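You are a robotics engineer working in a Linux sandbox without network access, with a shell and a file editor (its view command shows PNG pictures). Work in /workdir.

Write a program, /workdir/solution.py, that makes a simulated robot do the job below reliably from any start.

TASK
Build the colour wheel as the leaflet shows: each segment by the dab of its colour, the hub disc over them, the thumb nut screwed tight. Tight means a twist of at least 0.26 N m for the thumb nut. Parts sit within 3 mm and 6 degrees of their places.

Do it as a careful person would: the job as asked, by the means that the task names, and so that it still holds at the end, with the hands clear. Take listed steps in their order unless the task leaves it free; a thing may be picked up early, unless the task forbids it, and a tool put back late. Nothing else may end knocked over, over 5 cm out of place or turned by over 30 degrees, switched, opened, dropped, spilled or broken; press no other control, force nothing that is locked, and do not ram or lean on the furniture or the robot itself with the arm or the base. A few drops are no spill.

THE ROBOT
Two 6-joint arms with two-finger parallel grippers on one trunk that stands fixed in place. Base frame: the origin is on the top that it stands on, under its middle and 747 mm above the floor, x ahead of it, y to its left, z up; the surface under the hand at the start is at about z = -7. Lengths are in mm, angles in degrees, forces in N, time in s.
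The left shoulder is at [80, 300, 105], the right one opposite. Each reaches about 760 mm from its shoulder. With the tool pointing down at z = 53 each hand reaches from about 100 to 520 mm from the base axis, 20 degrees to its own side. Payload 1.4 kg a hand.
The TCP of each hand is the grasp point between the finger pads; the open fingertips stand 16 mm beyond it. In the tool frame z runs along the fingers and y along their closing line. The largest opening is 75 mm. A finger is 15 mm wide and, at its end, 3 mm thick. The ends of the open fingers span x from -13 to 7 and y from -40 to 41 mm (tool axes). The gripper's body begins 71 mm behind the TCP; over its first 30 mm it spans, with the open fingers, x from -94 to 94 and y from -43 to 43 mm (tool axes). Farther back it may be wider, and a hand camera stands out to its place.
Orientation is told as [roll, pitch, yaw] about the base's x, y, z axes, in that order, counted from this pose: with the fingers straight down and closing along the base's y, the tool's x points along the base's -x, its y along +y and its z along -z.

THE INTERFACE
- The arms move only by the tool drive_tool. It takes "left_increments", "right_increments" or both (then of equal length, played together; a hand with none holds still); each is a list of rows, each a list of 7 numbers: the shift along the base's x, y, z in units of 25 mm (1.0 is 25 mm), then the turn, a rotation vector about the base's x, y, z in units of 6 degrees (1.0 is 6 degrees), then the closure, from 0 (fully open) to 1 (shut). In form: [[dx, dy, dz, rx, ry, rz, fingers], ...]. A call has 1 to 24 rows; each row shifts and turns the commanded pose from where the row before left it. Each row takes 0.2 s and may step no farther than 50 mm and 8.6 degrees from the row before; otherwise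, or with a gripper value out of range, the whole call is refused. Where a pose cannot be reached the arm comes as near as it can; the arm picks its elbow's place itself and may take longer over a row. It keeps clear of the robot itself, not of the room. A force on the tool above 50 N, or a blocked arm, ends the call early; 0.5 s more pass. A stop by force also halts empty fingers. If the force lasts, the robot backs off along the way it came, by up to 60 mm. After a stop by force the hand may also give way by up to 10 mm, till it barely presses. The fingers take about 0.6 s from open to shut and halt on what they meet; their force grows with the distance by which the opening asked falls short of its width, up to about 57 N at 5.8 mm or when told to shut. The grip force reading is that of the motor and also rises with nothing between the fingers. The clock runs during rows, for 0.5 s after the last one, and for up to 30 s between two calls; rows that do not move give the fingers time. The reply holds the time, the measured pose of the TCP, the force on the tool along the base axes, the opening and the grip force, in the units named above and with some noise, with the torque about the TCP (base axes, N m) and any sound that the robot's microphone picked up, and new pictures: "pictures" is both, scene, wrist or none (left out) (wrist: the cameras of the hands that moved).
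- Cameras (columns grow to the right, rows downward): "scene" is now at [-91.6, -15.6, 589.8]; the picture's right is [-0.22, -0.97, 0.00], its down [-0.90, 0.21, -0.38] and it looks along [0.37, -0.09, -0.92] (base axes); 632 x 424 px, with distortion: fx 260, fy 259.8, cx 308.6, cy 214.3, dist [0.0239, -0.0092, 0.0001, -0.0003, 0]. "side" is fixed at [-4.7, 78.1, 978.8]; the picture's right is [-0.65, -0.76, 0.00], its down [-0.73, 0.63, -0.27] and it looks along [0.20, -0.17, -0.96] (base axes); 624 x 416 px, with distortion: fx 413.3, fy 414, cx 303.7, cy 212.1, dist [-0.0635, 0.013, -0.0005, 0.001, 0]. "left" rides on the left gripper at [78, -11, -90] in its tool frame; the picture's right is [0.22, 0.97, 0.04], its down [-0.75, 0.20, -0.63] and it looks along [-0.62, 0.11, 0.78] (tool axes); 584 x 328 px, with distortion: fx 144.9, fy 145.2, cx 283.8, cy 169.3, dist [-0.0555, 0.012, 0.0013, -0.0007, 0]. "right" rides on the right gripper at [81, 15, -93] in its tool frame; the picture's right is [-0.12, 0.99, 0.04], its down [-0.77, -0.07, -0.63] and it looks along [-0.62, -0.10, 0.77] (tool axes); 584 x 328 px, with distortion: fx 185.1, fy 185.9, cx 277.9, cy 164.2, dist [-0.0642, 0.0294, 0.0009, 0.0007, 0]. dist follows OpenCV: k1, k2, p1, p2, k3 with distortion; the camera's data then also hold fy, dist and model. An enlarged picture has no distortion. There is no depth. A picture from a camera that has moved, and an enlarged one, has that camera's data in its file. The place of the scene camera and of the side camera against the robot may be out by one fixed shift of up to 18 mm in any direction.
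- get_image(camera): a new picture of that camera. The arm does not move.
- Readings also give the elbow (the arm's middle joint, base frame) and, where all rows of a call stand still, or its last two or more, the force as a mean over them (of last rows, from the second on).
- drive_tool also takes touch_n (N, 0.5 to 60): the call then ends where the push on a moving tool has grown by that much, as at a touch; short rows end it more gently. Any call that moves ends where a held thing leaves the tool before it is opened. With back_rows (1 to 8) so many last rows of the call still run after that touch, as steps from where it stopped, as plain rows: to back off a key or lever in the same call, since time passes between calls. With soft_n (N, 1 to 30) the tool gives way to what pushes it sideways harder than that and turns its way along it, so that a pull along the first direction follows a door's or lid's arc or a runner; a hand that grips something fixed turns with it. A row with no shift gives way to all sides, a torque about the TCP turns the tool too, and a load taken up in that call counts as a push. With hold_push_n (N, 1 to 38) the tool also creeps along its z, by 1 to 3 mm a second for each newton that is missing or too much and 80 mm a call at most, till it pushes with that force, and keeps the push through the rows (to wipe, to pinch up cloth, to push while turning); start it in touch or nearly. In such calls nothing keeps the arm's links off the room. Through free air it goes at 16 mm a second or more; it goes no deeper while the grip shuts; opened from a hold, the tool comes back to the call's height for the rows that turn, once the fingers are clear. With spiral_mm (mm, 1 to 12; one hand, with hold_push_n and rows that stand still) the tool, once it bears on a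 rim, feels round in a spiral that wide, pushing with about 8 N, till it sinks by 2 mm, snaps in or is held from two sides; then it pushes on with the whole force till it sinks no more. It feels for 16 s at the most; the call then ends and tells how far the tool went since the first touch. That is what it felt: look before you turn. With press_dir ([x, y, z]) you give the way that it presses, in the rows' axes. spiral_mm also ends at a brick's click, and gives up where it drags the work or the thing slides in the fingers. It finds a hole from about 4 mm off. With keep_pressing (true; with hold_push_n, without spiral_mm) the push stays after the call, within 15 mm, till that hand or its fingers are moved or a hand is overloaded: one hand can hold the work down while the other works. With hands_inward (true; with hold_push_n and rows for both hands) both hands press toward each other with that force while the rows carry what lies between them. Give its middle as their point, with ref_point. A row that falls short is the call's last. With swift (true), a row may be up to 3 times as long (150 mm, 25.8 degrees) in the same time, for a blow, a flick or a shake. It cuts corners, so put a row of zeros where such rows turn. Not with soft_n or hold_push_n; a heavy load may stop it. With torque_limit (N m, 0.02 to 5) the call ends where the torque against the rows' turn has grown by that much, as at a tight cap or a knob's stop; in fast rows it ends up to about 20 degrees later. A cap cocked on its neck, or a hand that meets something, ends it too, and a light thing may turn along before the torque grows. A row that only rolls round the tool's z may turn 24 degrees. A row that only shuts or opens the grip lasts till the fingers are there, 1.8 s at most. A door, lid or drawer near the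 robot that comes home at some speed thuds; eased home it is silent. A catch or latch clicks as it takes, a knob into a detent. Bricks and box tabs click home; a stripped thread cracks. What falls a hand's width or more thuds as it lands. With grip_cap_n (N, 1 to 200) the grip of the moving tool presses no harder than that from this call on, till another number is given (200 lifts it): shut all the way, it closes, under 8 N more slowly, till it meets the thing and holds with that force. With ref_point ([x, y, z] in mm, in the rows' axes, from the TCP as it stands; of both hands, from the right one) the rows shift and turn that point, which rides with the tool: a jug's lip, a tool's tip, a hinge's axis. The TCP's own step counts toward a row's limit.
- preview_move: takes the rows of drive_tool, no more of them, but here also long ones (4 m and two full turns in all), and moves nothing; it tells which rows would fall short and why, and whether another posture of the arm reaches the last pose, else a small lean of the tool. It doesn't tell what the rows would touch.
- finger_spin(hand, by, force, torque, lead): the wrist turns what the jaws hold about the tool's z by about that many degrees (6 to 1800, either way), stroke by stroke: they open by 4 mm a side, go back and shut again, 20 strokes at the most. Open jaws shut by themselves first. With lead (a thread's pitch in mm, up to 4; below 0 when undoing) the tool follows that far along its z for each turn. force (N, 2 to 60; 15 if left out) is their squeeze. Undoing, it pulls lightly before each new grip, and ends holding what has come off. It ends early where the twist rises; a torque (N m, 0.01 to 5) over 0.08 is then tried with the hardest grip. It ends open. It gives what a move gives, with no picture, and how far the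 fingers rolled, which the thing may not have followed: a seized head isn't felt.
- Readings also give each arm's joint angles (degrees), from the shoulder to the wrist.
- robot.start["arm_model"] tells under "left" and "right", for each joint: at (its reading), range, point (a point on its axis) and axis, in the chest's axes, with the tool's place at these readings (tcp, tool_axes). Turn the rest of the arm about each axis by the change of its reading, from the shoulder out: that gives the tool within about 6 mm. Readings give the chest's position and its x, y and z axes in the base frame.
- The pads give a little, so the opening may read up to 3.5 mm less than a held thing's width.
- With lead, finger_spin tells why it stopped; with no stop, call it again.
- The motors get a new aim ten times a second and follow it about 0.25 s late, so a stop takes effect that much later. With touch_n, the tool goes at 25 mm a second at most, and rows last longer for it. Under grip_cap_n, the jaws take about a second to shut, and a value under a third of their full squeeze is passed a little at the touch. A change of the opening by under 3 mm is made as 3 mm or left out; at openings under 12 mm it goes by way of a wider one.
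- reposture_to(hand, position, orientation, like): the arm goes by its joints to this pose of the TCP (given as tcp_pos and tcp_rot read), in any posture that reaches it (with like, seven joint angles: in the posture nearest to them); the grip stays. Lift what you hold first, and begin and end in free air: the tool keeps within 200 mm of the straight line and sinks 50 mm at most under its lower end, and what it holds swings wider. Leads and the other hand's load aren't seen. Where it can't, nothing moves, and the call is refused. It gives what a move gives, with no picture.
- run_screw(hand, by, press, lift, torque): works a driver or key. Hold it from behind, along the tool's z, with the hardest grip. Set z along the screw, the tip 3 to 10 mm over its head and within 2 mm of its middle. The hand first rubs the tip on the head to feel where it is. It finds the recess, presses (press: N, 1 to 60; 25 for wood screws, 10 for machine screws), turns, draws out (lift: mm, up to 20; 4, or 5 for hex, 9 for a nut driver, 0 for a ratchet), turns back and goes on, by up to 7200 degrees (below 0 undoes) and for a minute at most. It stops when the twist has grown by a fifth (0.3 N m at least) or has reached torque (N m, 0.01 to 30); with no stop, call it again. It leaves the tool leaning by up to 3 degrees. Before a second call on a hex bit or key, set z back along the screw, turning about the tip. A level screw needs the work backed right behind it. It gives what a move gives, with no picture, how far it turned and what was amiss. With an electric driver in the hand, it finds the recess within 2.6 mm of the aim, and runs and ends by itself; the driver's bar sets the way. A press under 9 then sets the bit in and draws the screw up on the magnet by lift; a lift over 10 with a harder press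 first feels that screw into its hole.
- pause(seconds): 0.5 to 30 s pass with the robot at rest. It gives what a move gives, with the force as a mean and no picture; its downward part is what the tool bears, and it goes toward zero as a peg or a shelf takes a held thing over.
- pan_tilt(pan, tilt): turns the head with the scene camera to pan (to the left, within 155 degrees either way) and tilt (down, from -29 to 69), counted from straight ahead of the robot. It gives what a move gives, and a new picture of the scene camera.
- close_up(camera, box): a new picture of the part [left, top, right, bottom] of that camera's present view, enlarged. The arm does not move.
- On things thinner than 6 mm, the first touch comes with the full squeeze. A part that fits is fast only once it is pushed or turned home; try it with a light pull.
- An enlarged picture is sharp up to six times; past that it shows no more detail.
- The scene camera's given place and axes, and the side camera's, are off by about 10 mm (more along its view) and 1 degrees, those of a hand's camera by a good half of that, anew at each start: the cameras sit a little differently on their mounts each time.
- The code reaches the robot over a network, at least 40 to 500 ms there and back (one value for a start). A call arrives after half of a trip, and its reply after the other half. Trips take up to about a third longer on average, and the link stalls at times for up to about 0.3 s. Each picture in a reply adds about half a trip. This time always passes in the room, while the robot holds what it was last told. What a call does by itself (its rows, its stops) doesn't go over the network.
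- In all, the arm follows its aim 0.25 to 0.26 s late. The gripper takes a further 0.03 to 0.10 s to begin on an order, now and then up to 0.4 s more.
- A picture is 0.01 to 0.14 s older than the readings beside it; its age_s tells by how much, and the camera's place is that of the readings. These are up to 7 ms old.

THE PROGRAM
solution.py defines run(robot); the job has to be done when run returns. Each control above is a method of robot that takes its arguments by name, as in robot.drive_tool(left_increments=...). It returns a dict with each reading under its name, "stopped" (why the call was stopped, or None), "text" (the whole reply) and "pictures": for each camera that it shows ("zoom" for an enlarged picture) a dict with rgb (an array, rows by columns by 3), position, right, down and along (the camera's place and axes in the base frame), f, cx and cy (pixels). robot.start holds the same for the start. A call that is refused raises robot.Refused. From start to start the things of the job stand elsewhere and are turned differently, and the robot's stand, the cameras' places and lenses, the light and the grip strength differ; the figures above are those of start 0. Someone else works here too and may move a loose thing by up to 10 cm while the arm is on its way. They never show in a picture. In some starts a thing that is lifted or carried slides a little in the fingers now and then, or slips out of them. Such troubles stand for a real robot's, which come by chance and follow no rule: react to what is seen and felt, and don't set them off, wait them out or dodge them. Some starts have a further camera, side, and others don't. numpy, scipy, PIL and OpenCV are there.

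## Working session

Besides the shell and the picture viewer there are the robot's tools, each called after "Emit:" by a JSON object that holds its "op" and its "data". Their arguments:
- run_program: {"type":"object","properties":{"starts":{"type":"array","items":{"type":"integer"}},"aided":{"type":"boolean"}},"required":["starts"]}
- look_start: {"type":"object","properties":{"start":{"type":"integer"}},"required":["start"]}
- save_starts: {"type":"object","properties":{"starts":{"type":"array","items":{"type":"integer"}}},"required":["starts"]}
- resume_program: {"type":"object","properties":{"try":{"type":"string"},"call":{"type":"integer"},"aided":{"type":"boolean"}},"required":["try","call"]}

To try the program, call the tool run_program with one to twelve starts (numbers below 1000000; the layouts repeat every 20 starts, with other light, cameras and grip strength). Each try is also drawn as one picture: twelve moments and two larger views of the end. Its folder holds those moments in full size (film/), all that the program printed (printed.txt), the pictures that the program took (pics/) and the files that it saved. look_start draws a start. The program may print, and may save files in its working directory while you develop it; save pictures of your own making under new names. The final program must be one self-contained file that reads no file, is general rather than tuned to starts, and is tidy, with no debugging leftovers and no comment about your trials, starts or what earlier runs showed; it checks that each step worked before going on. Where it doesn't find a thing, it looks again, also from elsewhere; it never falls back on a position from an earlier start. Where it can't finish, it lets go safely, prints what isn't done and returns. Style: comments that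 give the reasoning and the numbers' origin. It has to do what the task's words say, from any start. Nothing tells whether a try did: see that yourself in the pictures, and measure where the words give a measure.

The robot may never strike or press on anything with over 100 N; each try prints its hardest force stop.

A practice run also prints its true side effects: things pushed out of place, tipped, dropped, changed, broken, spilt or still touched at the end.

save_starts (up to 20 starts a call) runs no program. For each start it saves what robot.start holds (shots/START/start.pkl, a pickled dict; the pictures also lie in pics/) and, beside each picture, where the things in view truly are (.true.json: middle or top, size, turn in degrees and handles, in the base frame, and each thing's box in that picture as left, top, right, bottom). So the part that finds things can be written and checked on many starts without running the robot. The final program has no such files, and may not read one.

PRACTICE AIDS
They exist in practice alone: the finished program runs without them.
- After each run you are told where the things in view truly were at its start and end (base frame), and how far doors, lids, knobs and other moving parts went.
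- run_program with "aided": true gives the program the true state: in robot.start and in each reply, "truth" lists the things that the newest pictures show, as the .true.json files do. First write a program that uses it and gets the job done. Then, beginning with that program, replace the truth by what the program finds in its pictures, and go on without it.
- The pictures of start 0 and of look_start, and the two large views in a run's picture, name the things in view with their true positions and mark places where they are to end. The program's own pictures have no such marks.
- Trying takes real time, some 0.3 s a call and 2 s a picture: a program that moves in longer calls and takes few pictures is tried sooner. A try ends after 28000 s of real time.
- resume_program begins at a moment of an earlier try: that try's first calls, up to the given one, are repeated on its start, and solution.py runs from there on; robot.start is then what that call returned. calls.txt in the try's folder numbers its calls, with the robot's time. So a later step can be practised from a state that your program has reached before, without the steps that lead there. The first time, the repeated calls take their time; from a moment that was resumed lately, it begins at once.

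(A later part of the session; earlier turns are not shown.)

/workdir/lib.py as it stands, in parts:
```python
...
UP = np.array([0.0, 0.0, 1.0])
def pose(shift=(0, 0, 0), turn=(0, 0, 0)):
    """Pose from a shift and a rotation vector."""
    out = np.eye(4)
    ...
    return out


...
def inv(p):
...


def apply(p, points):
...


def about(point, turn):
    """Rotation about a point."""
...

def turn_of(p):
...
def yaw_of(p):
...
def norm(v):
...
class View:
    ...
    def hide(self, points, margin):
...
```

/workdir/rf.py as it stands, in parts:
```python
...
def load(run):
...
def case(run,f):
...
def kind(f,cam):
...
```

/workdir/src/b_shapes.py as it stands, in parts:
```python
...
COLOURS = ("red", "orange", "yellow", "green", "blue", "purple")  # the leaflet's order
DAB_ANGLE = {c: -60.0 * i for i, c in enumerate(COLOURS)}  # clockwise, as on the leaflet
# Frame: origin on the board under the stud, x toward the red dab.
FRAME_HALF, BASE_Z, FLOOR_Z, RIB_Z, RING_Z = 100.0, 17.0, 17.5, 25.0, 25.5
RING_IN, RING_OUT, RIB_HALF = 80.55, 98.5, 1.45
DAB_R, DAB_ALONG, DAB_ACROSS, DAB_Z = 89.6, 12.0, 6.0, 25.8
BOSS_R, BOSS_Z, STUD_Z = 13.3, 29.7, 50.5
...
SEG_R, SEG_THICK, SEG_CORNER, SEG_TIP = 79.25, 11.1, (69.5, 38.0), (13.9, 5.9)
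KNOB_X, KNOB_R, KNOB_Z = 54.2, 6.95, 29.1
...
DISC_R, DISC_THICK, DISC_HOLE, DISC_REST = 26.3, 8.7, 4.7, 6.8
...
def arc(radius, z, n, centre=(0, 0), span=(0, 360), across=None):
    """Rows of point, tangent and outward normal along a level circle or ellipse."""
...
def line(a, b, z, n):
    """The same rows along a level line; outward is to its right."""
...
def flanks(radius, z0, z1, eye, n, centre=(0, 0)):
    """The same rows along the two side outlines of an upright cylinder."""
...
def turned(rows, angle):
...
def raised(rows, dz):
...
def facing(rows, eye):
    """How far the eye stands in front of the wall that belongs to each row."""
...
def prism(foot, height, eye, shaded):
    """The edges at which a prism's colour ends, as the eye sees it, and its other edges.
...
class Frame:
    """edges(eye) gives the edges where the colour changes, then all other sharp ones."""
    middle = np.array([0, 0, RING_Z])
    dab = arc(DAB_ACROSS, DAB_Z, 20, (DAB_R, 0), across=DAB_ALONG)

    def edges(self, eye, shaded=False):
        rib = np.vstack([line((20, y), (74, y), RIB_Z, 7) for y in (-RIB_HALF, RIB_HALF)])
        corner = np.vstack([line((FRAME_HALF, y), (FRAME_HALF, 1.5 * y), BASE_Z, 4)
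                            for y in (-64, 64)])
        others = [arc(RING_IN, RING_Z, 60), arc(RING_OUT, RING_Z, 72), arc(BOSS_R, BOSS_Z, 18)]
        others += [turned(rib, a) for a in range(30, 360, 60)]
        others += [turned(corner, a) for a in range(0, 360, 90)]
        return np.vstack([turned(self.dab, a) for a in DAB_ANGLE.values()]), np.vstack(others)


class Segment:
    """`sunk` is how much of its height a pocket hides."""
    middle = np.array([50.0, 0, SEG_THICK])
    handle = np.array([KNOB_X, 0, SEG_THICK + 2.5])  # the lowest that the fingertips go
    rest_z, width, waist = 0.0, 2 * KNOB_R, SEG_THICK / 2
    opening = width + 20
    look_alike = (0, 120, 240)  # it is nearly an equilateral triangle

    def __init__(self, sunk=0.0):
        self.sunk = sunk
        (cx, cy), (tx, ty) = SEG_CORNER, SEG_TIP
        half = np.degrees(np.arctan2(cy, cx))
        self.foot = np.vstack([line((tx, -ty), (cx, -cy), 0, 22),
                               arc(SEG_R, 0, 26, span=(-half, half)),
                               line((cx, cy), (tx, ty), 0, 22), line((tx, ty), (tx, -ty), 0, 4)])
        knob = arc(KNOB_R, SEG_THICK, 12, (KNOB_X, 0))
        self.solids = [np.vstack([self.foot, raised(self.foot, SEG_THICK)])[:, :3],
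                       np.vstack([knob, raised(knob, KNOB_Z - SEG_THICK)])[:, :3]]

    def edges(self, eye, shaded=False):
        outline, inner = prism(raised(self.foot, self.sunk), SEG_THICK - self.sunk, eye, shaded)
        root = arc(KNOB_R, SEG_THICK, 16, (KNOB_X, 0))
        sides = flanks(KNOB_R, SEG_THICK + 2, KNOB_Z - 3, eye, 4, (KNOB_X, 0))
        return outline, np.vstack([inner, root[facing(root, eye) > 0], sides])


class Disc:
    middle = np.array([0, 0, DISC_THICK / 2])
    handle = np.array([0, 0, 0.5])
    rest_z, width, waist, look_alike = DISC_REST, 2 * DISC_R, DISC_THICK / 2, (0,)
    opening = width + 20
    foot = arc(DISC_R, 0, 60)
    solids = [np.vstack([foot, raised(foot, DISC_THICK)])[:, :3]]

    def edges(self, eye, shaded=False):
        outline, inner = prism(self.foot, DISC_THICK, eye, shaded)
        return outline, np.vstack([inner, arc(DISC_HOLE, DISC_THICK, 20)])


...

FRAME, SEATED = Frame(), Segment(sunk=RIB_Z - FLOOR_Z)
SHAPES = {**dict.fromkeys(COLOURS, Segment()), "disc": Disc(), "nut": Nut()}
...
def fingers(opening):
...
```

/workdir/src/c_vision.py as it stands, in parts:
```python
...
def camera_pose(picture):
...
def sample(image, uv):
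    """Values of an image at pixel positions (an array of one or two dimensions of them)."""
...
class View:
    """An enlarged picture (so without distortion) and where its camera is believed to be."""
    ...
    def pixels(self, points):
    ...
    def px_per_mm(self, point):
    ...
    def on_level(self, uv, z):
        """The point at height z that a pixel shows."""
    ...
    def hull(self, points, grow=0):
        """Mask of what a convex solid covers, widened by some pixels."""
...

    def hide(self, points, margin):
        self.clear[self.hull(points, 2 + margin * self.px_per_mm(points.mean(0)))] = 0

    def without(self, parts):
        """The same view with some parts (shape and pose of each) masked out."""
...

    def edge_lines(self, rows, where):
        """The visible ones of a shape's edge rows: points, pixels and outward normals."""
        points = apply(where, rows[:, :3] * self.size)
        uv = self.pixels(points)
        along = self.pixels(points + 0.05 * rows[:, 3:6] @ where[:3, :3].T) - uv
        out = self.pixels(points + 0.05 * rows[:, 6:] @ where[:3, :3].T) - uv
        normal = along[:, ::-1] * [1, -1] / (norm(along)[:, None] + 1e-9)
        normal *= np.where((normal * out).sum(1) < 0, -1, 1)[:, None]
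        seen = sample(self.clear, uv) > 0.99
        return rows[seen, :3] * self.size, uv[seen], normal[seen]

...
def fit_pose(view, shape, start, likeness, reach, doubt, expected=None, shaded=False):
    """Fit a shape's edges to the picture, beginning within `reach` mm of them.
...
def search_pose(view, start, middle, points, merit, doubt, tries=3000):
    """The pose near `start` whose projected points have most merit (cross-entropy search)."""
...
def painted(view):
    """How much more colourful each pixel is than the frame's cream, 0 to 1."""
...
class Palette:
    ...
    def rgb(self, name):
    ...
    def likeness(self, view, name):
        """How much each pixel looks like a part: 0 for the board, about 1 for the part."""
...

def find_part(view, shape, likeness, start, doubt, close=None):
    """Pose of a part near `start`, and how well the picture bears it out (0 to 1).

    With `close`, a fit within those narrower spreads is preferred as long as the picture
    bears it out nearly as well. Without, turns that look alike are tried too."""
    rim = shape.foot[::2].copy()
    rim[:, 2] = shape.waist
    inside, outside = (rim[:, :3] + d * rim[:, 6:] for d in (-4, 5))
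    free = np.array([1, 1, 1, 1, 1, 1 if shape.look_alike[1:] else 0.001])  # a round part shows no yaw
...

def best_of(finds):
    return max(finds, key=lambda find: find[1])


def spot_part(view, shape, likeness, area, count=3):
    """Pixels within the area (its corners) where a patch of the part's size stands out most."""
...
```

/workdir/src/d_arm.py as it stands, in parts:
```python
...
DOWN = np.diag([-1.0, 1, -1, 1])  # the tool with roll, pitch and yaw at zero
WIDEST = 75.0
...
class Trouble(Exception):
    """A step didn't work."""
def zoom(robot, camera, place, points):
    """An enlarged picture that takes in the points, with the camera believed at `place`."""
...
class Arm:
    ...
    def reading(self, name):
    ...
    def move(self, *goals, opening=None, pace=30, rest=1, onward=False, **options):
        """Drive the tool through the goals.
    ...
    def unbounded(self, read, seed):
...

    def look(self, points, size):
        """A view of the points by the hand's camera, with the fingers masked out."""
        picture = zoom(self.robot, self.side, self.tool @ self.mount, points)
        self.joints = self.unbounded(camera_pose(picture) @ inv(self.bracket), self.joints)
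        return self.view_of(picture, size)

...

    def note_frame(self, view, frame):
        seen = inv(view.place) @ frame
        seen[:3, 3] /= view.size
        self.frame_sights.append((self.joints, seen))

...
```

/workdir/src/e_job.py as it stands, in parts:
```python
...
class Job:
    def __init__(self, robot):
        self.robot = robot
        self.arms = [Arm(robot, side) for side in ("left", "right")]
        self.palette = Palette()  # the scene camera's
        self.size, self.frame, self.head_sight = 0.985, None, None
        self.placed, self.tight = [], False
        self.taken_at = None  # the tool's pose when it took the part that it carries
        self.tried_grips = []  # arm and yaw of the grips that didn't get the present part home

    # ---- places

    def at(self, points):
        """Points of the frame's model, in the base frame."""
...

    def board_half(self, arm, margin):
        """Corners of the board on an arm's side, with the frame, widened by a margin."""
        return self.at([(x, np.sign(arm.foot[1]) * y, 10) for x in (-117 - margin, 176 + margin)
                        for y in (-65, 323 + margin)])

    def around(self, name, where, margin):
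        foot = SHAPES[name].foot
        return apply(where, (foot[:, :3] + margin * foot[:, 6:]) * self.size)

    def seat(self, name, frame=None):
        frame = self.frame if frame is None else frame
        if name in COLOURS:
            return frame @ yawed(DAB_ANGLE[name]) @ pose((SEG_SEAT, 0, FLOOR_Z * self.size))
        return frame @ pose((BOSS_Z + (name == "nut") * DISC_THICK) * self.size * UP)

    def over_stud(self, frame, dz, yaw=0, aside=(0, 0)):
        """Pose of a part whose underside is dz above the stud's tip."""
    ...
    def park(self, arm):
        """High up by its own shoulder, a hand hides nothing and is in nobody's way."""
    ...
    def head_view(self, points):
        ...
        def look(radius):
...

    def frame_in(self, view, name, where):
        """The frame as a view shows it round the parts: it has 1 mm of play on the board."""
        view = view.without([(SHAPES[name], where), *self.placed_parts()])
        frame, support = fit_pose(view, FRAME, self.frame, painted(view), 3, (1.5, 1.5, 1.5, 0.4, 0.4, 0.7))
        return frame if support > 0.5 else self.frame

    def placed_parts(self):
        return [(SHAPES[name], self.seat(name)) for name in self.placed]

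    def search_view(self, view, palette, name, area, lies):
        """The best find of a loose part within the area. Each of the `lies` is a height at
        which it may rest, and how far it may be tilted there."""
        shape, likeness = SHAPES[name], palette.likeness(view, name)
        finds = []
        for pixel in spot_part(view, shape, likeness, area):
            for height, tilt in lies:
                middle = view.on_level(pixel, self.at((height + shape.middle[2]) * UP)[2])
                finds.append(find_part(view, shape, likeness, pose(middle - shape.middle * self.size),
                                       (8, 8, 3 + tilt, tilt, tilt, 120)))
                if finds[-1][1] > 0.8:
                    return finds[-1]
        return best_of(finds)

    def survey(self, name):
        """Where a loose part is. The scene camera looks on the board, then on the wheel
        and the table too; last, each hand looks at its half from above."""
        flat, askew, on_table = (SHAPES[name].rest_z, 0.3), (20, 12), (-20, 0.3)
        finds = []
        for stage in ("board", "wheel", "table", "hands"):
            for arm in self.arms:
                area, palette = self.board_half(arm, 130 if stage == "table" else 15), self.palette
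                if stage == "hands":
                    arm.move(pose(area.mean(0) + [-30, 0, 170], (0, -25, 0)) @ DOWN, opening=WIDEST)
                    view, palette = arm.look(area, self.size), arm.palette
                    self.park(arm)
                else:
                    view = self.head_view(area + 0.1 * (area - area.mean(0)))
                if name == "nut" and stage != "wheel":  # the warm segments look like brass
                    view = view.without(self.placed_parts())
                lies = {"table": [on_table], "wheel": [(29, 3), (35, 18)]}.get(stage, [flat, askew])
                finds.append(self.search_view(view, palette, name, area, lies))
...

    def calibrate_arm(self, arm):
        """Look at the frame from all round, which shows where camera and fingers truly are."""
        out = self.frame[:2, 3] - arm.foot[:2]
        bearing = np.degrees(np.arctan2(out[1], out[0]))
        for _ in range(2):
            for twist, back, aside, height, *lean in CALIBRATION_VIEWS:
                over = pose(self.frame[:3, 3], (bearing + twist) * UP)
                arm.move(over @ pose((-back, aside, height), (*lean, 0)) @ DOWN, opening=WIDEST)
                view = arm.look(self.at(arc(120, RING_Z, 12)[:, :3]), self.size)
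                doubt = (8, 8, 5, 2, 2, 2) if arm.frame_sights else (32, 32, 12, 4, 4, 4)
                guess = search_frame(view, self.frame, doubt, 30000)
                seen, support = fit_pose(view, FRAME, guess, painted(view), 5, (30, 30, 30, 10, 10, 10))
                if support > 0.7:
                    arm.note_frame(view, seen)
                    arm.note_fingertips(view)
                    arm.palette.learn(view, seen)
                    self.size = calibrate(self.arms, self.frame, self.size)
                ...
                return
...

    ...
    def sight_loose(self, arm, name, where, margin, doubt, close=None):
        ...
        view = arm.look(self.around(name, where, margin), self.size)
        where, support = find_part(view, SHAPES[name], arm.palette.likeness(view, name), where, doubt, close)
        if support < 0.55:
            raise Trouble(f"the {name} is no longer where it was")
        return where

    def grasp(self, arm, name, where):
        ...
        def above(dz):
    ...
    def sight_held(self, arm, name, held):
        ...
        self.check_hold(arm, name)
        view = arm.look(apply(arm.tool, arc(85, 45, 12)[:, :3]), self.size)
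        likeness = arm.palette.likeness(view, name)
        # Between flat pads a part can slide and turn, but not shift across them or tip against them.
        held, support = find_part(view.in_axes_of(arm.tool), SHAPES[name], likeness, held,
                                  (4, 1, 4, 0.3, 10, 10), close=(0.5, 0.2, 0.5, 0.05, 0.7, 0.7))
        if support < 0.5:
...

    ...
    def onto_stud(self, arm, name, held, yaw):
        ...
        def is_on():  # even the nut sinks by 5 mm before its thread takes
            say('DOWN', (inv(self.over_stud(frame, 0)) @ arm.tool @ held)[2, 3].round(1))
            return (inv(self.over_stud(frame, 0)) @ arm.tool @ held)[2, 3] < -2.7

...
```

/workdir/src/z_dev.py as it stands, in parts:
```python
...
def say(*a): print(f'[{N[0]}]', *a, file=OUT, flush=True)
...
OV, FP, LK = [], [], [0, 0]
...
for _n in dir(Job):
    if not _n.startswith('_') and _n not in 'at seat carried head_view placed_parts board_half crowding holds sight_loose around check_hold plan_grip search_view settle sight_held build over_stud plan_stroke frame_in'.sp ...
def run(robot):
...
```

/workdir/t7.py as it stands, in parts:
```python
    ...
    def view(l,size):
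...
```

View /tmp/a.png

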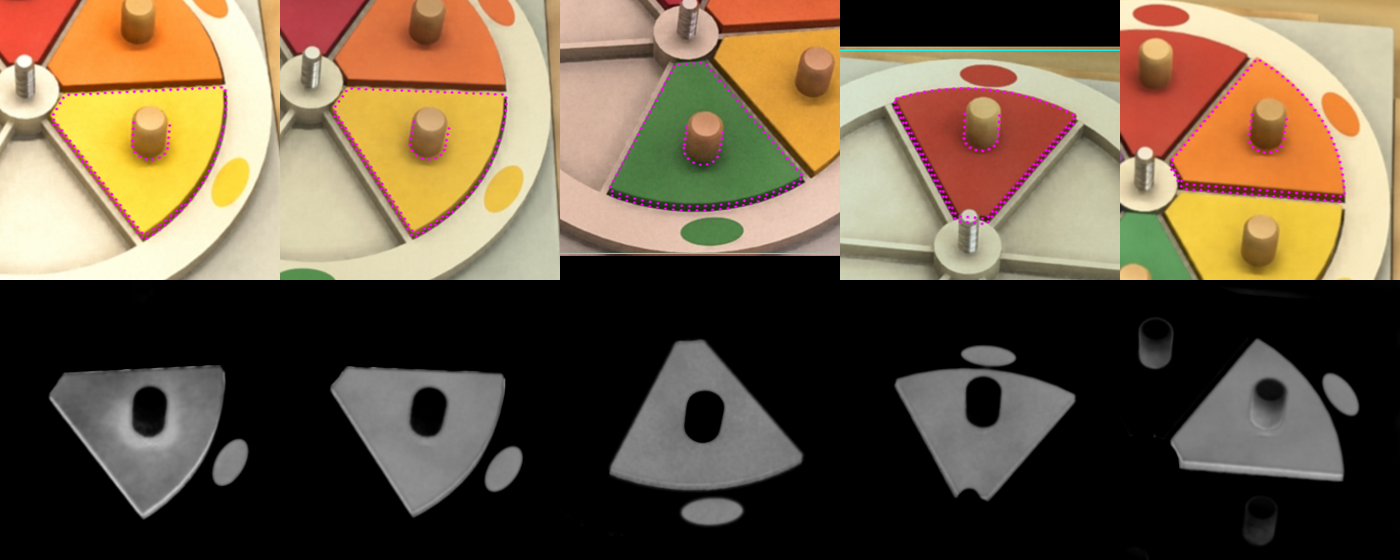

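```bash
cd /workdir && cp -r src src_v2 && python3 - <<'EOF'
import re
p='src/b_shapes.py';s=open(p).read()
a=s.index('class Segment:');b=s.index('class Disc:')
s=s[:a]+'''class Segment:
    """A `sunk` one lies in the wheel, which hides the foot of its sides."""
    middle = np.array([50.0, 0, SEG_THICK])
    handle = np.array([KNOB_X, 0, SEG_THICK + 2.5])  # the lowest that the fingertips go
    rest_z, width, waist = 0.0, 2 * KNOB_R, SEG_THICK / 2
    opening = width + 20
    look_alike = (0, 120, 240)  # it is nearly an equilateral triangle

    def __init__(self, sunk=False):
        self.sunk = sunk
        (cx, cy), (tx, ty) = SEG_CORNER, SEG_TIP
        half = np.degrees(np.arctan2(cy, cx))
        self.foot = np.vstack([line((tx, -ty), (cx, -cy), 0, 22),
                               arc(SEG_R, 0, 26, span=(-half, half)),
                               line((cx, cy), (tx, ty), 0, 22), line((tx, ty), (tx, -ty), 0, 4)])
        knob = arc(KNOB_R, SEG_THICK, 12, (KNOB_X, 0))
        self.solids = [np.vstack([self.foot, raised(self.foot, SEG_THICK)])[:, :3],
                       np.vstack([knob, raised(knob, KNOB_Z - SEG_THICK)])[:, :3]]

    def edges(self, eye, shaded=False):
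        outline, inner = prism(self.foot, SEG_THICK, eye, shaded or self.sunk)
        root = arc(KNOB_R, SEG_THICK, 16, (KNOB_X, 0))
        knob = [root[facing(root, eye) > 0], flanks(KNOB_R, SEG_THICK + 2, KNOB_Z - 3, eye, 4, (KNOB_X, 0))]
        return outline, np.vstack(knob if self.sunk else knob + [inner])


'''+s[b:]
s=s.replace("Segment(sunk=RIB_Z - FLOOR_Z)","Segment(sunk=True)").replace("FRAME, SEATED","FRAME, SUNK")
open(p,'w').write(s)

p='src/c_vision.py';s=open(p).read()
a=s.index('def find_part(');b=s.index('def best_of')
s=s[:a]+'''def top_only(view, likeness):
    """A part's likeness without its sides, which are much darker down in the wheel."""
    bright = view.rgb.max(2)
    top = np.average(bright, weights=(likeness > 0.5) + 1e-9)
    return (likeness * np.clip(5 * bright / top - 2.8, 0, 1)).astype(np.float32)


def find_part(view, shape, likeness, start, doubt, close=None):
    """Pose of a part near `start`, and how well the picture bears it out (0 to 1).

    With `close`, a fit within those narrower spreads is preferred as long as the picture
    bears it out nearly as well. Without, turns that look alike are tried too."""
    rim = shape.foot[::2].copy()
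    rim[:, 2] = shape.waist
    inside, outside = (rim[:, :3] + d * rim[:, 6:] for d in (-4, 5))
    free = np.array([1, 1, 1, 1, 1, 1 if shape.look_alike[1:] else 0.001])  # a round part shows no yaw
    # A hidden place speaks neither for the part nor much against it.
    soft = cv2.GaussianBlur(np.where(view.clear > 0, likeness, np.float32(0.3)), (0, 0),
                            2 * view.px_per_mm(apply(start, shape.middle)))

    def merit(uv):
        values = sample(soft, uv)
        return values[:, :len(rim)].mean(1) - values[:, len(rim):].mean(1)

    def seen_values(where, points):
        uv = view.pixels(apply(where, points * view.size))
        return sample(likeness, uv)[sample(view.clear, uv) > 0.5]

    def search(near, spread):
        return search_pose(view, near, shape.middle, np.vstack([inside, outside]), merit, free * spread, 1500)

    def fit(first, reach, spread, expected):
        # Shade and glare change how strong the colour is, so scale it to what this picture shows.
        own, ground = (seen_values(first, points) for points in (inside, outside))
        if min(len(own), len(ground)) < 0.3 * len(rim) or np.median(own) < np.median(ground) + 0.2:
            return first, 0.0
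        scaled = np.clip((likeness - np.median(ground)) / (np.median(own) - np.median(ground)), 0, 1)
        return best_of(fit_pose(view, shape, first, scaled, reach, free * spread, expected, shaded)
                       for shaded in (False, True))

    rough = search(start, doubt)
    if close:
        near, far = fit(start, 1.5, close, start), fit(rough, 4, doubt, start)
        return far if far[1] > near[1] + 0.1 else near
    pivot = shape.middle * view.size
    guesses = [search(rough @ about(pivot, angle * UP), np.minimum(doubt, 5)) for angle in shape.look_alike]
    return best_of(fit(guess, 4, doubt, start @ about(pivot, yaw_of(inv(start) @ guess) * UP))
                   for guess in guesses)


'''+s[b:]
open(p,'w').write(s)
EOF
sed -i 's/SEATED/SUNK/g' src/e_job.py rf.py s12.py; sh build.sh
sed -i 's/lk=p.likeness(v,f\[.name.\])$/lk=top_only(v,p.likeness(v,f["name"]))/' s12.py; python3 s12.py
cat > s11.py <<'EOF'
# seat checks: offset for the true seat and for seats that are off
from rf import *
import sys,collections
def chk(view,shape,lk,start):
    w,s=find_part(view,shape,lk,start,(3,3,3,5,5,4),close=(0.5, 0.5, 0.3, 0.5, 0.5, 0.7))
    top=shape.foot[:,:3].copy();top[:,2]=shape.middle[2];top*=view.size
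    return s,norm(view.pixels(apply(w,top))-view.pixels(apply(start,top))).max()/view.px_per_mm(start[:3,3])
R=collections.defaultdict(list)
for d in sorted(glob.glob('runs/012_*')):
    run=d[5:];st,log,FP=load(run)
    for f in FP:
        if kind(f,log[f['n']-1][1]['camera'])!='seat' or f['out'][1]<.1: continue
        v,sh,p,cam=case(run,f);lk=p.likeness(v,f['name']);s0=f['start']
        if f['sunk']: lk=top_only(v,lk)
        r=[chk(v,sh,lk,s) for s in (s0,pose((0,0,-8))@s0,s0@about((13,0,0),(0,7,0))@pose((-2,0,0)),s0@about((79,0,0),(0,-10,0))@pose((2,0,0)),s0@about((0,0,0),(6,3.5,0)))]
        R[f['name']].append((run[9:],f['n'],f['out'][1],np.array(r)))
for k,v in R.items():
    a=np.array([x[3] for x in v])
    print(k,len(v),'true: sup min',[f'{x[0]}:{x[1]} {x[3][0,0]:.2f}' for x in sorted(v,key=lambda x:x[3][0,0])[:3]],'med %.2f'%np.median(a[:,0,0]),'off',np.sort(a[:,0,1])[-4:])
    print('    wrong sup med',np.median(a[:,1:,0],0),'off med',np.median(a[:,1:,1],0),'min',a[:,1:,1].min(0))
EOF
python3 s11.py
```

```text
012_start10 178 yellow frame 0.95 [ 0.06 -0.24  0.29] part 0.99 [-0.5   0.2  -0.44] [ 0.1  -0.08  0.35] max 0.9
012_start15 100 yellow frame 0.99 [-0.2  -0.01  0.4 ] part 1.00 [-1.1   0.19 -0.22] [ 0.3   0.   -0.11] max 1.3
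012_start15 194 yellow frame 0.96 [-0.34 -0.23  0.54] part 0.96 [1.99 0.6  1.59] [ 2.62  0.56 -0.44] max 3.9
012_start15 217 yellow frame 0.94 [-0.56  0.09  0.78] part 0.99 [0.35 0.18 0.64] [ 0.55 -0.93  0.75] max 1.4
012_start17 106 yellow frame 0.99 [-0.27  0.37  0.19] part 0.99 [-0.4   0.37  0.63] [ 2.23 -0.7  -0.99] max 2.3
012_start17 151 green frame 0.97 [-0.76  0.61  0.26] part 0.99 [-0.43  0.44  1.05] [ 0.79 -0.51 -0.08] max 1.8
012_start17 223 green frame 0.97 [-0.95 -0.93  0.15] part 0.98 [-0.16  0.59  2.56] [-0.35  0.55 -0.15] max 3.0
012_start3 131 green frame 0.92 [-0.07 -0.48  0.2 ] part 0.92 [-0.79  0.8   1.44] [-1.07  2.66 -0.86] max 3.7
red 24 true: sup min ['11:55 0.95', '36:53 0.95', '17:57 0.96'] med 0.97 off [1.07 1.1  1.12 1.16]
    wrong sup med [0.88 0.94 0.89 0.91] off med [5.03 5.44 4.42 4.37] min [4.3  4.86 0.43 3.27]
orange 24 true: sup min ['3:78 0.88', '7:88 0.94', '7:182 0.99'] med 1.00 off [1.17 1.18 1.24 1.26]
    wrong sup med [0.99 1.   1.   1.  ] off med [5.13 5.13 6.38 5.05] min [4.47 4.17 3.62 2.27]
yellow 29 true: sup min ['17:219 0.95', '17:124 0.95', '15:214 0.96'] med 1.00 off [1.18 1.18 1.27 1.3 ]
    wrong sup med [1.   1.   1.   0.99] off med [5.49 4.52 7.52 5.16] min [4.07 2.07 6.04 0.86]
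green 27 true: sup min ['3:150 0.99', '3:202 0.99', '10:125 1.00'] med 1.00 off [1.12 1.2  1.22 1.25]
    wrong sup med [0.99 0.99 1.   1.  ] off med [5.34 3.64 7.94 5.39] min [4.71 3.12 7.31 4.83]
blue 24 true: sup min ['15:166 0.99', '8:192 0.99', '10:200 0.99'] med 1.00 off [1.24 1.25 1.27 1.39]
    wrong sup med [1.   0.99 0.99 0.99] off med [5.31 4.4  7.51 4.91] min [4.48 3.23 6.59 3.76]
purple 24 true: sup min ['11:172 0.96', '11:178 0.97', '14:174 0.97'] med 0.99 off [0.96 0.97 1.18 1.18]
    wrong sup med [0.99 1.   0.99 0.99] off med [5.54 5.58 6.58 4.73] min [4.53 4.52 5.77 3.78]
disc 12 true: sup min ['7:212 0.89', '15:265 0.95', '11:206 0.95'] med 0.97 off [0.68 0.75 0.75 0.76]
    wrong sup med [0.96 0.96 0.9  0.96] off med [4.71 2.17 7.11 2.32] min [4.26 2.01 6.36 1.87]
nut 9 true: sup min ['7:327 0.93', '6:406 0.94', '10:332 0.94'] med 0.96 off [1.12 1.14 1.14 1.19]
    wrong sup med [0.96 0.95 0.94 0.95] off med [3.63 3.01 7.28 3.17] min [3.35 2.71 6.75 2.91]
```

```bash
cd /workdir && cat > s9.py <<'EOF'
# held nut: start from the first (grasp) pose, with and without a simulated slide
from rf import *
import sys
for d in sorted(glob.glob('runs/012_*')):
    run=d[5:];st,log,FP=load(run);o=[];start=None;k0=None
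    for f in FP:
        if f['name']!=sys.argv[1]:continue
        k=kind(f,log[f['n']-1][1]['camera'])
        if k=='held':
            if k0=='near': start=f['start'];cnt=0
            cnt+=1
            if cnt>2: continue
            v,sh,p,cam=case(run,f);lk=p.likeness(v,f['name']);s_=f"{f['n']}"
            if f['name']=='nut':
                v.clear[3:-3,3:-3]=1
                for fi in fingers(log[f['n']-2][2][cam+'_opening'])[:,:,2:]:
                    for a,b in zip(fi,fi[1:]): v.hide(np.vstack([a,b]),.5)
            ref=None
            for slide in (pose(),pose((0,0,-5)),pose((3,0,-3)),about((0,0,8),(0,8,0))):
                w,s=L.find_part(v,sh,lk,slide@start,eval(sys.argv[2]),close=(0.5, 0.2, 0.5, 0.05, 0.7, 0.7))
                dd=w[:3,3]-(start if ref is None else ref)[:3,3];t=turn_of(w@inv(start))
                if ref is None: ref=w
                s_+=f" | {s:.2f} {dd[0]:4.1f}{dd[1]:5.1f}{dd[2]:5.1f} {t[1]:2.0f}"
            print(run[9:],s_)
        k0=k
EOF
python3 s9.py nut "(4,1,4,0.3,4,10)"
```

```text
10 238 | 1.00  1.4  0.0  1.1 -0 | 1.00  0.7  0.2 -0.6  0 | 1.00  0.7  0.2 -0.6  0 | 1.00  0.7  0.2 -0.6  0
10 240 | 0.97  1.4  0.1  1.0 -0 | 0.99  0.7  0.3 -0.6 -0 | 0.99  0.7  0.3 -0.6 -0 | 0.99  0.8  0.3 -0.6  0
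11 220 | 0.98  3.6  0.4  0.2  1 | 0.98  0.1  0.0 -0.1  1 | 0.98  0.2  0.0 -0.2  1 | 0.97  0.3  0.0 -0.2  1
11 222 | 1.00  2.8  0.1  0.9  0 | 1.00  0.2  0.1 -0.2  0 | 1.00  0.2  0.1 -0.2  0 | 1.00  0.2  0.1 -0.2  1
11 284 | 0.95  1.0 -0.2  0.3  0 | 0.99  1.9  0.4 -1.6  2 | 0.96  2.3  0.3 -2.3  1 | 1.00  2.0  0.4 -1.5  2
11 286 | 0.99  1.1 -0.1  0.3 -0 | 1.00  1.3  0.3 -1.1  1 | 0.94  2.1  0.3 -2.4  0 | 1.00  1.3  0.3 -1.1  1
14 222 | 0.99  0.8  0.0  0.2 -0 | 1.00  1.2  0.2 -1.1  1 | 1.00  1.2  0.2 -1.1  1 | 0.98  1.2  0.2 -1.1  1
14 224 | 0.98  0.7  0.1  0.3 -0 | 1.00  1.2  0.2 -1.1  0 | 0.94  2.5  0.1 -2.5  1 | 1.00  1.3  0.2 -1.1  1
15 277 | 0.94  0.8 -0.0  0.3  0 | 0.97  1.3  0.3 -1.0  1 | 0.96  1.3  0.3 -1.0  1 | 0.96  1.4  0.3 -1.0  2
15 279 | 1.00  0.7 -0.0  0.2 -0 | 1.00  1.6  0.5 -1.5  1 | 1.00  1.5  0.4 -1.4  1 | 1.00  1.6  0.4 -1.4  1
17 283 | 1.00  0.7 -0.1  0.1 -0 | 1.00  1.1  0.3 -1.0  0 | 0.92  2.3  0.3 -2.2  1 | 1.00  1.1  0.3 -1.0  0
17 285 | 0.98  0.6 -0.1  0.0 -0 | 1.00  1.1  0.3 -1.0  0 | 0.91  2.4  0.2 -2.2  1 | 1.00  1.2  0.3 -1.0  0
17 361 | 0.96  0.2 -0.1 -0.8 -1 | 1.00  1.5  0.3 -1.5 -0 | 1.00  2.3  0.3 -2.1  0 | 1.00  1.6  0.3 -1.5 -0
17 363 | 0.95  0.1 -0.1 -0.8 -1 | 1.00  1.5  0.3 -1.6 -0 | 1.00  2.3  0.3 -2.2  0 | 1.00  1.6  0.3 -1.6 -0
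25 219 | 0.91 -0.2 -0.1 -0.9 -0 | 0.97  2.1  0.4 -2.2  0 | 0.97  2.4  0.3 -2.5  0 | 0.97  2.2  0.4 -2.2  1
25 221 | 0.97  1.7  0.3 -3.0 -0 | 0.99  0.2  0.0 -0.2 -0 | 0.99  0.5 -0.1 -0.4  0 | 0.97  0.2  0.0 -0.2  0
3 246 | 0.98 -0.2 -0.0 -0.9 -0 | 0.99  1.5  0.3 -1.5  0 | 1.00  2.4  0.2 -2.2  1 | 1.00  1.7  0.3 -1.6  1
3 248 | 0.96 -0.1 -0.1 -0.8 -0 | 1.00  1.2  0.3 -1.6 -0 | 1.00  2.3  0.3 -2.5  0 | 1.00  1.4  0.3 -1.7 -0
32 235 | 0.99  0.8  0.0  0.3  0 | 1.00  1.5  0.3 -1.5  2 | 0.93  2.3  0.1 -2.6  1 | 1.00  1.5  0.2 -1.3  2
32 237 | 0.99  0.8  0.1  0.3 -0 | 1.00  1.4  0.2 -1.3  1 | 0.90  2.3  0.1 -2.6  1 | 1.00  1.4  0.2 -1.2  1
36 218 | 0.96  0.7 -0.0  0.1 -0 | 0.99  1.9  0.5 -1.8  1 | 0.98  2.4  0.2 -2.5  0 | 1.00  1.8  0.4 -1.7  1
36 220 | 0.98  0.8 -0.0  0.2 -0 | 0.99  0.9  0.2 -1.1 -0 | 0.95  2.2  0.2 -2.6  0 | 1.00  1.0  0.2 -1.1 -0
36 288 | 0.90 -0.0 -0.0 -0.5 -0 | 0.92  1.5  0.4 -1.4  1 | 0.86  2.4  0.2 -2.5  1 | 0.92  1.4  0.4 -1.3  1
36 290 | 0.93 -0.1 -0.0 -0.6 -0 | 0.96  1.5  0.5 -1.7  0 | 0.94  2.3  0.3 -2.5  0 | 0.99  1.6  0.5 -1.7  0
6 225 | 0.96 -0.3 -0.0 -0.8 -0 | 0.99  1.1  0.5 -1.4  0 | 0.99  1.0  0.4 -1.3  0 | 1.00  1.2  0.5 -1.4  1
6 243 | 0.96  0.5 -0.0 -0.2 -0 | 1.00  1.4  0.5 -1.6  1 | 1.00  1.4  0.5 -1.5  1 | 0.99  1.5  0.4 -1.5  1
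6 245 | 1.00  0.5 -0.0 -0.1 -0 | 0.98  1.0  0.4 -1.3  0 | 0.90  2.0  0.2 -2.5  0 | 1.00  1.0  0.3 -1.2  0
6 318 | 0.90 -0.4 -0.1 -1.0 -0 | 0.85  1.7  0.3 -2.6 -0 | 0.87  2.0  0.2 -2.5  0 | 0.94  0.9  0.3 -1.2  0
6 320 | 0.87 -0.5 -0.1 -0.9 -0 | 0.92  1.7  0.3 -2.5  0 | 0.91  2.0  0.3 -2.6  0 | 0.99  0.8  0.3 -1.3 -0
7 225 | 0.90 -0.3 -0.0 -1.1 -0 | 0.99  2.1  0.2 -2.0  1 | 0.99  2.3  0.2 -2.3  1 | 1.00  2.2  0.3 -2.1  1
7 227 | 0.99  1.7  0.2 -3.3  0 | 1.00  0.1  0.0 -0.1  1 | 0.99  0.2 -0.1 -0.2  0 | 1.00  0.2  0.0 -0.1  1
8 229 | 0.96  0.9  0.2  0.8  0 | 0.97  0.2  0.1 -0.0  1 | 0.97  0.2  0.1 -0.1  1 | 0.97  0.3  0.1 -0.1  1
8 231 | 0.99  0.8  0.2  0.8  0 | 0.95  0.3  0.1 -0.2  1 | 0.95  0.3  0.1 -0.2  1 | 0.97  0.4  0.1 -0.2  1
```

```bash
cd /workdir && python3 - <<'EOF'
p='src/b_shapes.py';s=open(p).read()
s=s.replace('''    dab = arc(DAB_ACROSS, DAB_Z, 20, (DAB_R, 0), across=DAB_ALONG)
''','''    dabs = [turned(arc(DAB_ACROSS, DAB_Z, 20, (DAB_R, 0), across=DAB_ALONG), a)
            for a in DAB_ANGLE.values()]
''').replace("return np.vstack([turned(self.dab, a) for a in DAB_ANGLE.values()]), np.vstack(others)","return np.vstack(self.dabs), np.vstack(others)")
s=s.replace('''FRAME_HALF, BASE_Z,''','''BOARD_X, BOARD_Y, TABLE_Z = (-117.0, 176.0), 323.0, -20.0
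FRAME_HALF, BASE_Z,''',1)
open(p,'w').write(s)

p='src/c_vision.py';s=open(p).read()
a=s.index('    def hide(self');b=s.index('    def edge_lines')
s=s[:a]+'''    def without(self, solids, margin=1.0):
        """The same view with some convex solids (the corners of each) masked out."""
        other = copy.copy(self)
        other.clear = self.clear.copy()
        for corners in solids:
            other.clear[self.hull(corners, 2 + margin * self.px_per_mm(corners.mean(0)))] = 0
        return other

'''+s[b:]
open(p,'w').write(s)

p='src/d_arm.py';s=open(p).read()
a=s.index('    def look(self');b=s.index('    def note_frame')
s=s[:a]+'''    def look(self, points, size, between=False):
        """A view of the points by the hand's camera, with the fingers masked out.

        Only the fingers' front faces can hide a thing that is wholly `between` the pads."""
        picture = zoom(self.robot, self.side, self.tool @ self.mount, points)
        self.joints = self.unbounded(camera_pose(picture) @ inv(self.bracket), self.joints)
        slices = apply(self.tool, fingers(self.reading("opening")))[:, :, 2 * between:]
        pieces = np.concatenate([slices[:, :-1], slices[:, 1:]], axis=2)
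        return View(picture, self.tool @ self.mount, size).without(np.concatenate(pieces), 0.5)

'''+s[b:]
open(p,'w').write(s)

p='src/e_job.py';s=open(p).read()
a=s.index('    def frame_in(');b=s.index('    def calibrate_arm')
s=s[:a]+'''    def frame_in(self, view, name, where):
        """The frame as a view shows it round the parts: it has 1 mm of play on the board."""
        parts = [self.solids(other, self.seat(other)) for other in self.placed]
        view = view.without(sum(parts, self.solids(name, where)))
        frame, support = fit_pose(view, FRAME, self.frame, painted(view), 3, (1.5, 1.5, 1.5, 0.4, 0.4, 0.7))
        return frame if support > 0.5 else self.frame

    def part_in(self, view, palette, name, where, doubt, close=None):
        """find_part for a part that lies about or in the wheel."""
        shape, likeness = SHAPES[name], palette.likeness(view, name)
        if name in COLOURS and norm(apply(inv(self.frame) @ where, shape.middle)[:2]) < RING_IN:
            shape, likeness = SUNK, top_only(view, likeness)
        return find_part(view, shape, likeness, where, doubt, close)

    def lies_at(self, name, spot):
        """The heights at which a part may rest at a spot, each with how far it may be tilted."""
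        x, y, _ = apply(inv(self.frame), spot) / self.size
        if np.hypot(x, y) < RING_OUT:
            return [(RING_Z + 3, 10), (BOSS_Z + DISC_THICK, 10), (FLOOR_Z, 3)]
        if max(abs(x), abs(y)) < FRAME_HALF:
            return [(BASE_Z + 3, 12)]
        if BOARD_X[0] < x < BOARD_X[1] and abs(y) < BOARD_Y:
            return [(SHAPES[name].rest_z, 0.3), (10, 12)]
        return [(TABLE_Z, 0.3), (TABLE_Z / 2, 12)]

    def finds_in(self, view, palette, name, area):
        """Poses at which a view may show a loose part within the area, each with its support."""
        shape = SHAPES[name]
        for pixel in spot_part(view, shape, palette.likeness(view, name), area):
            level = self.at(shape.middle)[2]
            for height, tilt in self.lies_at(name, view.on_level(pixel, level)):
                start = pose(view.on_level(pixel, level + height) - shape.middle * self.size)
                where, support = self.part_in(view, palette, name, start, (8, 8, 3 + tilt / 3, tilt, tilt, 120))
                middle = apply(where, shape.middle)
                yield where, support - sum(0.2 for spot in self.vain_looks if norm(spot - middle) < 15)

    def survey(self, name):
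        """Where a loose part is. The scene camera looks on the board, then on the table
        round it too; last, each hand looks at its half from above."""
        finds, brassy = [], []
        if name == "nut":  # the dabs and the knobs, and at first the warm segments too
            brassy = [self.at(dab[:, :3]) for dab in FRAME.dabs]
            brassy += [self.solids(c, self.seat(c))[1] for c in COLOURS]
            brassy += [self.solids(c, self.seat(c))[0] for c in ("orange", "yellow")]
        for stage in ("board", "table", "hands"):
            for arm in self.arms:
                area, palette = self.board_half(arm, 90 if stage == "table" else 10), self.palette
                if stage == "hands":
                    arm.move(pose(area.mean(0) + [-30, 0, 170], (0, -25, 0)) @ DOWN, opening=WIDEST)
                    view, palette = arm.look(area, self.size), arm.palette
                    self.park(arm)
                else:
                    view = self.head_view(area + 0.1 * (area - area.mean(0)))
                view = view.without(brassy if stage == "board" else brassy[:-2])
                for where, support in self.finds_in(view, palette, name, area):
                    if support > 0.8:
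                        return where
                    finds.append((where, support))
        where, support = best_of(finds)
        if support < 0.45:
            raise Trouble(f"the {name} is not in sight")
        return where

    def is_seated(self, name):
        """Whether the scene camera shows the part's edges where they are in its place."""
        view = self.head_view(self.at(arc(RING_OUT + 6, RING_Z, 12)[:, :3]))
        seat = self.seat(name, self.frame_in(view, name, self.seat(name)))
        where, support = self.part_in(view, self.palette, name, seat, (3, 3, 3, 5, 5, 4),
                                      close=(0.5, 0.5, 0.3, 0.5, 0.5, 0.7))
        seen, meant = (view.pixels(self.around(name, p, 0)) for p in (where, seat))
        off = norm(seen - meant).max() / view.px_per_mm(seat[:3, 3])
        say('SEAT', name, round(off, 2), round(support, 2))
        # Its play lets a seated part show 1.4 mm off. On the 8 mm high rim it shows 4 mm off.
        return support > 0.6 and off < 2.1

'''+s[b:]
a=s.index('    def board_half(');b=s.index('    def seat(')
s=s[:a]+'''    def board_half(self, arm, margin):
        """Corners of the board on an arm's side, with the frame. The margin widens it,
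        but not toward the leaflet, which stands behind it and shows the parts too."""
        return self.at([(x, np.sign(arm.foot[1]) * y, 10) for y in (-65, BOARD_Y + margin)
                        for x in (BOARD_X[0] - margin, BOARD_X[1] + 10)])

    def around(self, name, where, margin):
        """A part's outline at the height of its middle, widened by a margin."""
        shape = SHAPES[name]
        outline = (shape.foot[:, :3] + margin * shape.foot[:, 6:]) * [1, 1, 0] + shape.middle[2] * UP
        return apply(where, outline * self.size)

    def solids(self, name, where):
        return [apply(where, solid * self.size) for solid in SHAPES[name].solids]

'''+s[b:]
s=s.replace('''        where, support = find_part(view, SHAPES[name], arm.palette.likeness(view, name), where, doubt, close)
        if support < 0.55:
            raise Trouble(f"the {name} is no longer where it was")
        return where
''','''        found, support = self.part_in(view, arm.palette, name, where, doubt, close)
        if support < 0.55:
            self.vain_looks.append(apply(where, SHAPES[name].middle))
            raise Trouble(f"the {name} is not where it seemed to be")
        return found
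''')
s=s.replace('''        self.tried_grips = []  # arm and yaw of the grips that didn't get the present part home
''','''        self.tried_grips = []  # arm and yaw of the grips that didn't get the present part home
        self.vain_looks = []  # the spots where a hand didn't find it
''').replace("        self.tried_grips = []\n        while","        self.tried_grips, self.vain_looks = [], []\n        while")
s=s.replace('''arc(85, 45, 12)[:, :3]), self.size)
        likeness''','''arc(85, 45, 12)[:, :3]), self.size, between=name == "nut")
        likeness''').replace("(4, 1, 4, 0.3, 10, 10)","(4, 1, 4, 0.3, 5, 8)").replace("[2, 3] < -2.7","[2, 3] < -3")
open(p,'w').write(s)
p='src/z_dev.py';s=open(p).read()
s=s.replace("'at seat carried","'solids part_in lies_at finds_in at seat carried")
open(p,'w').write(s)
EOF
sh build.sh dev && python3 -c "import solution"
```

```text
(no output)
```

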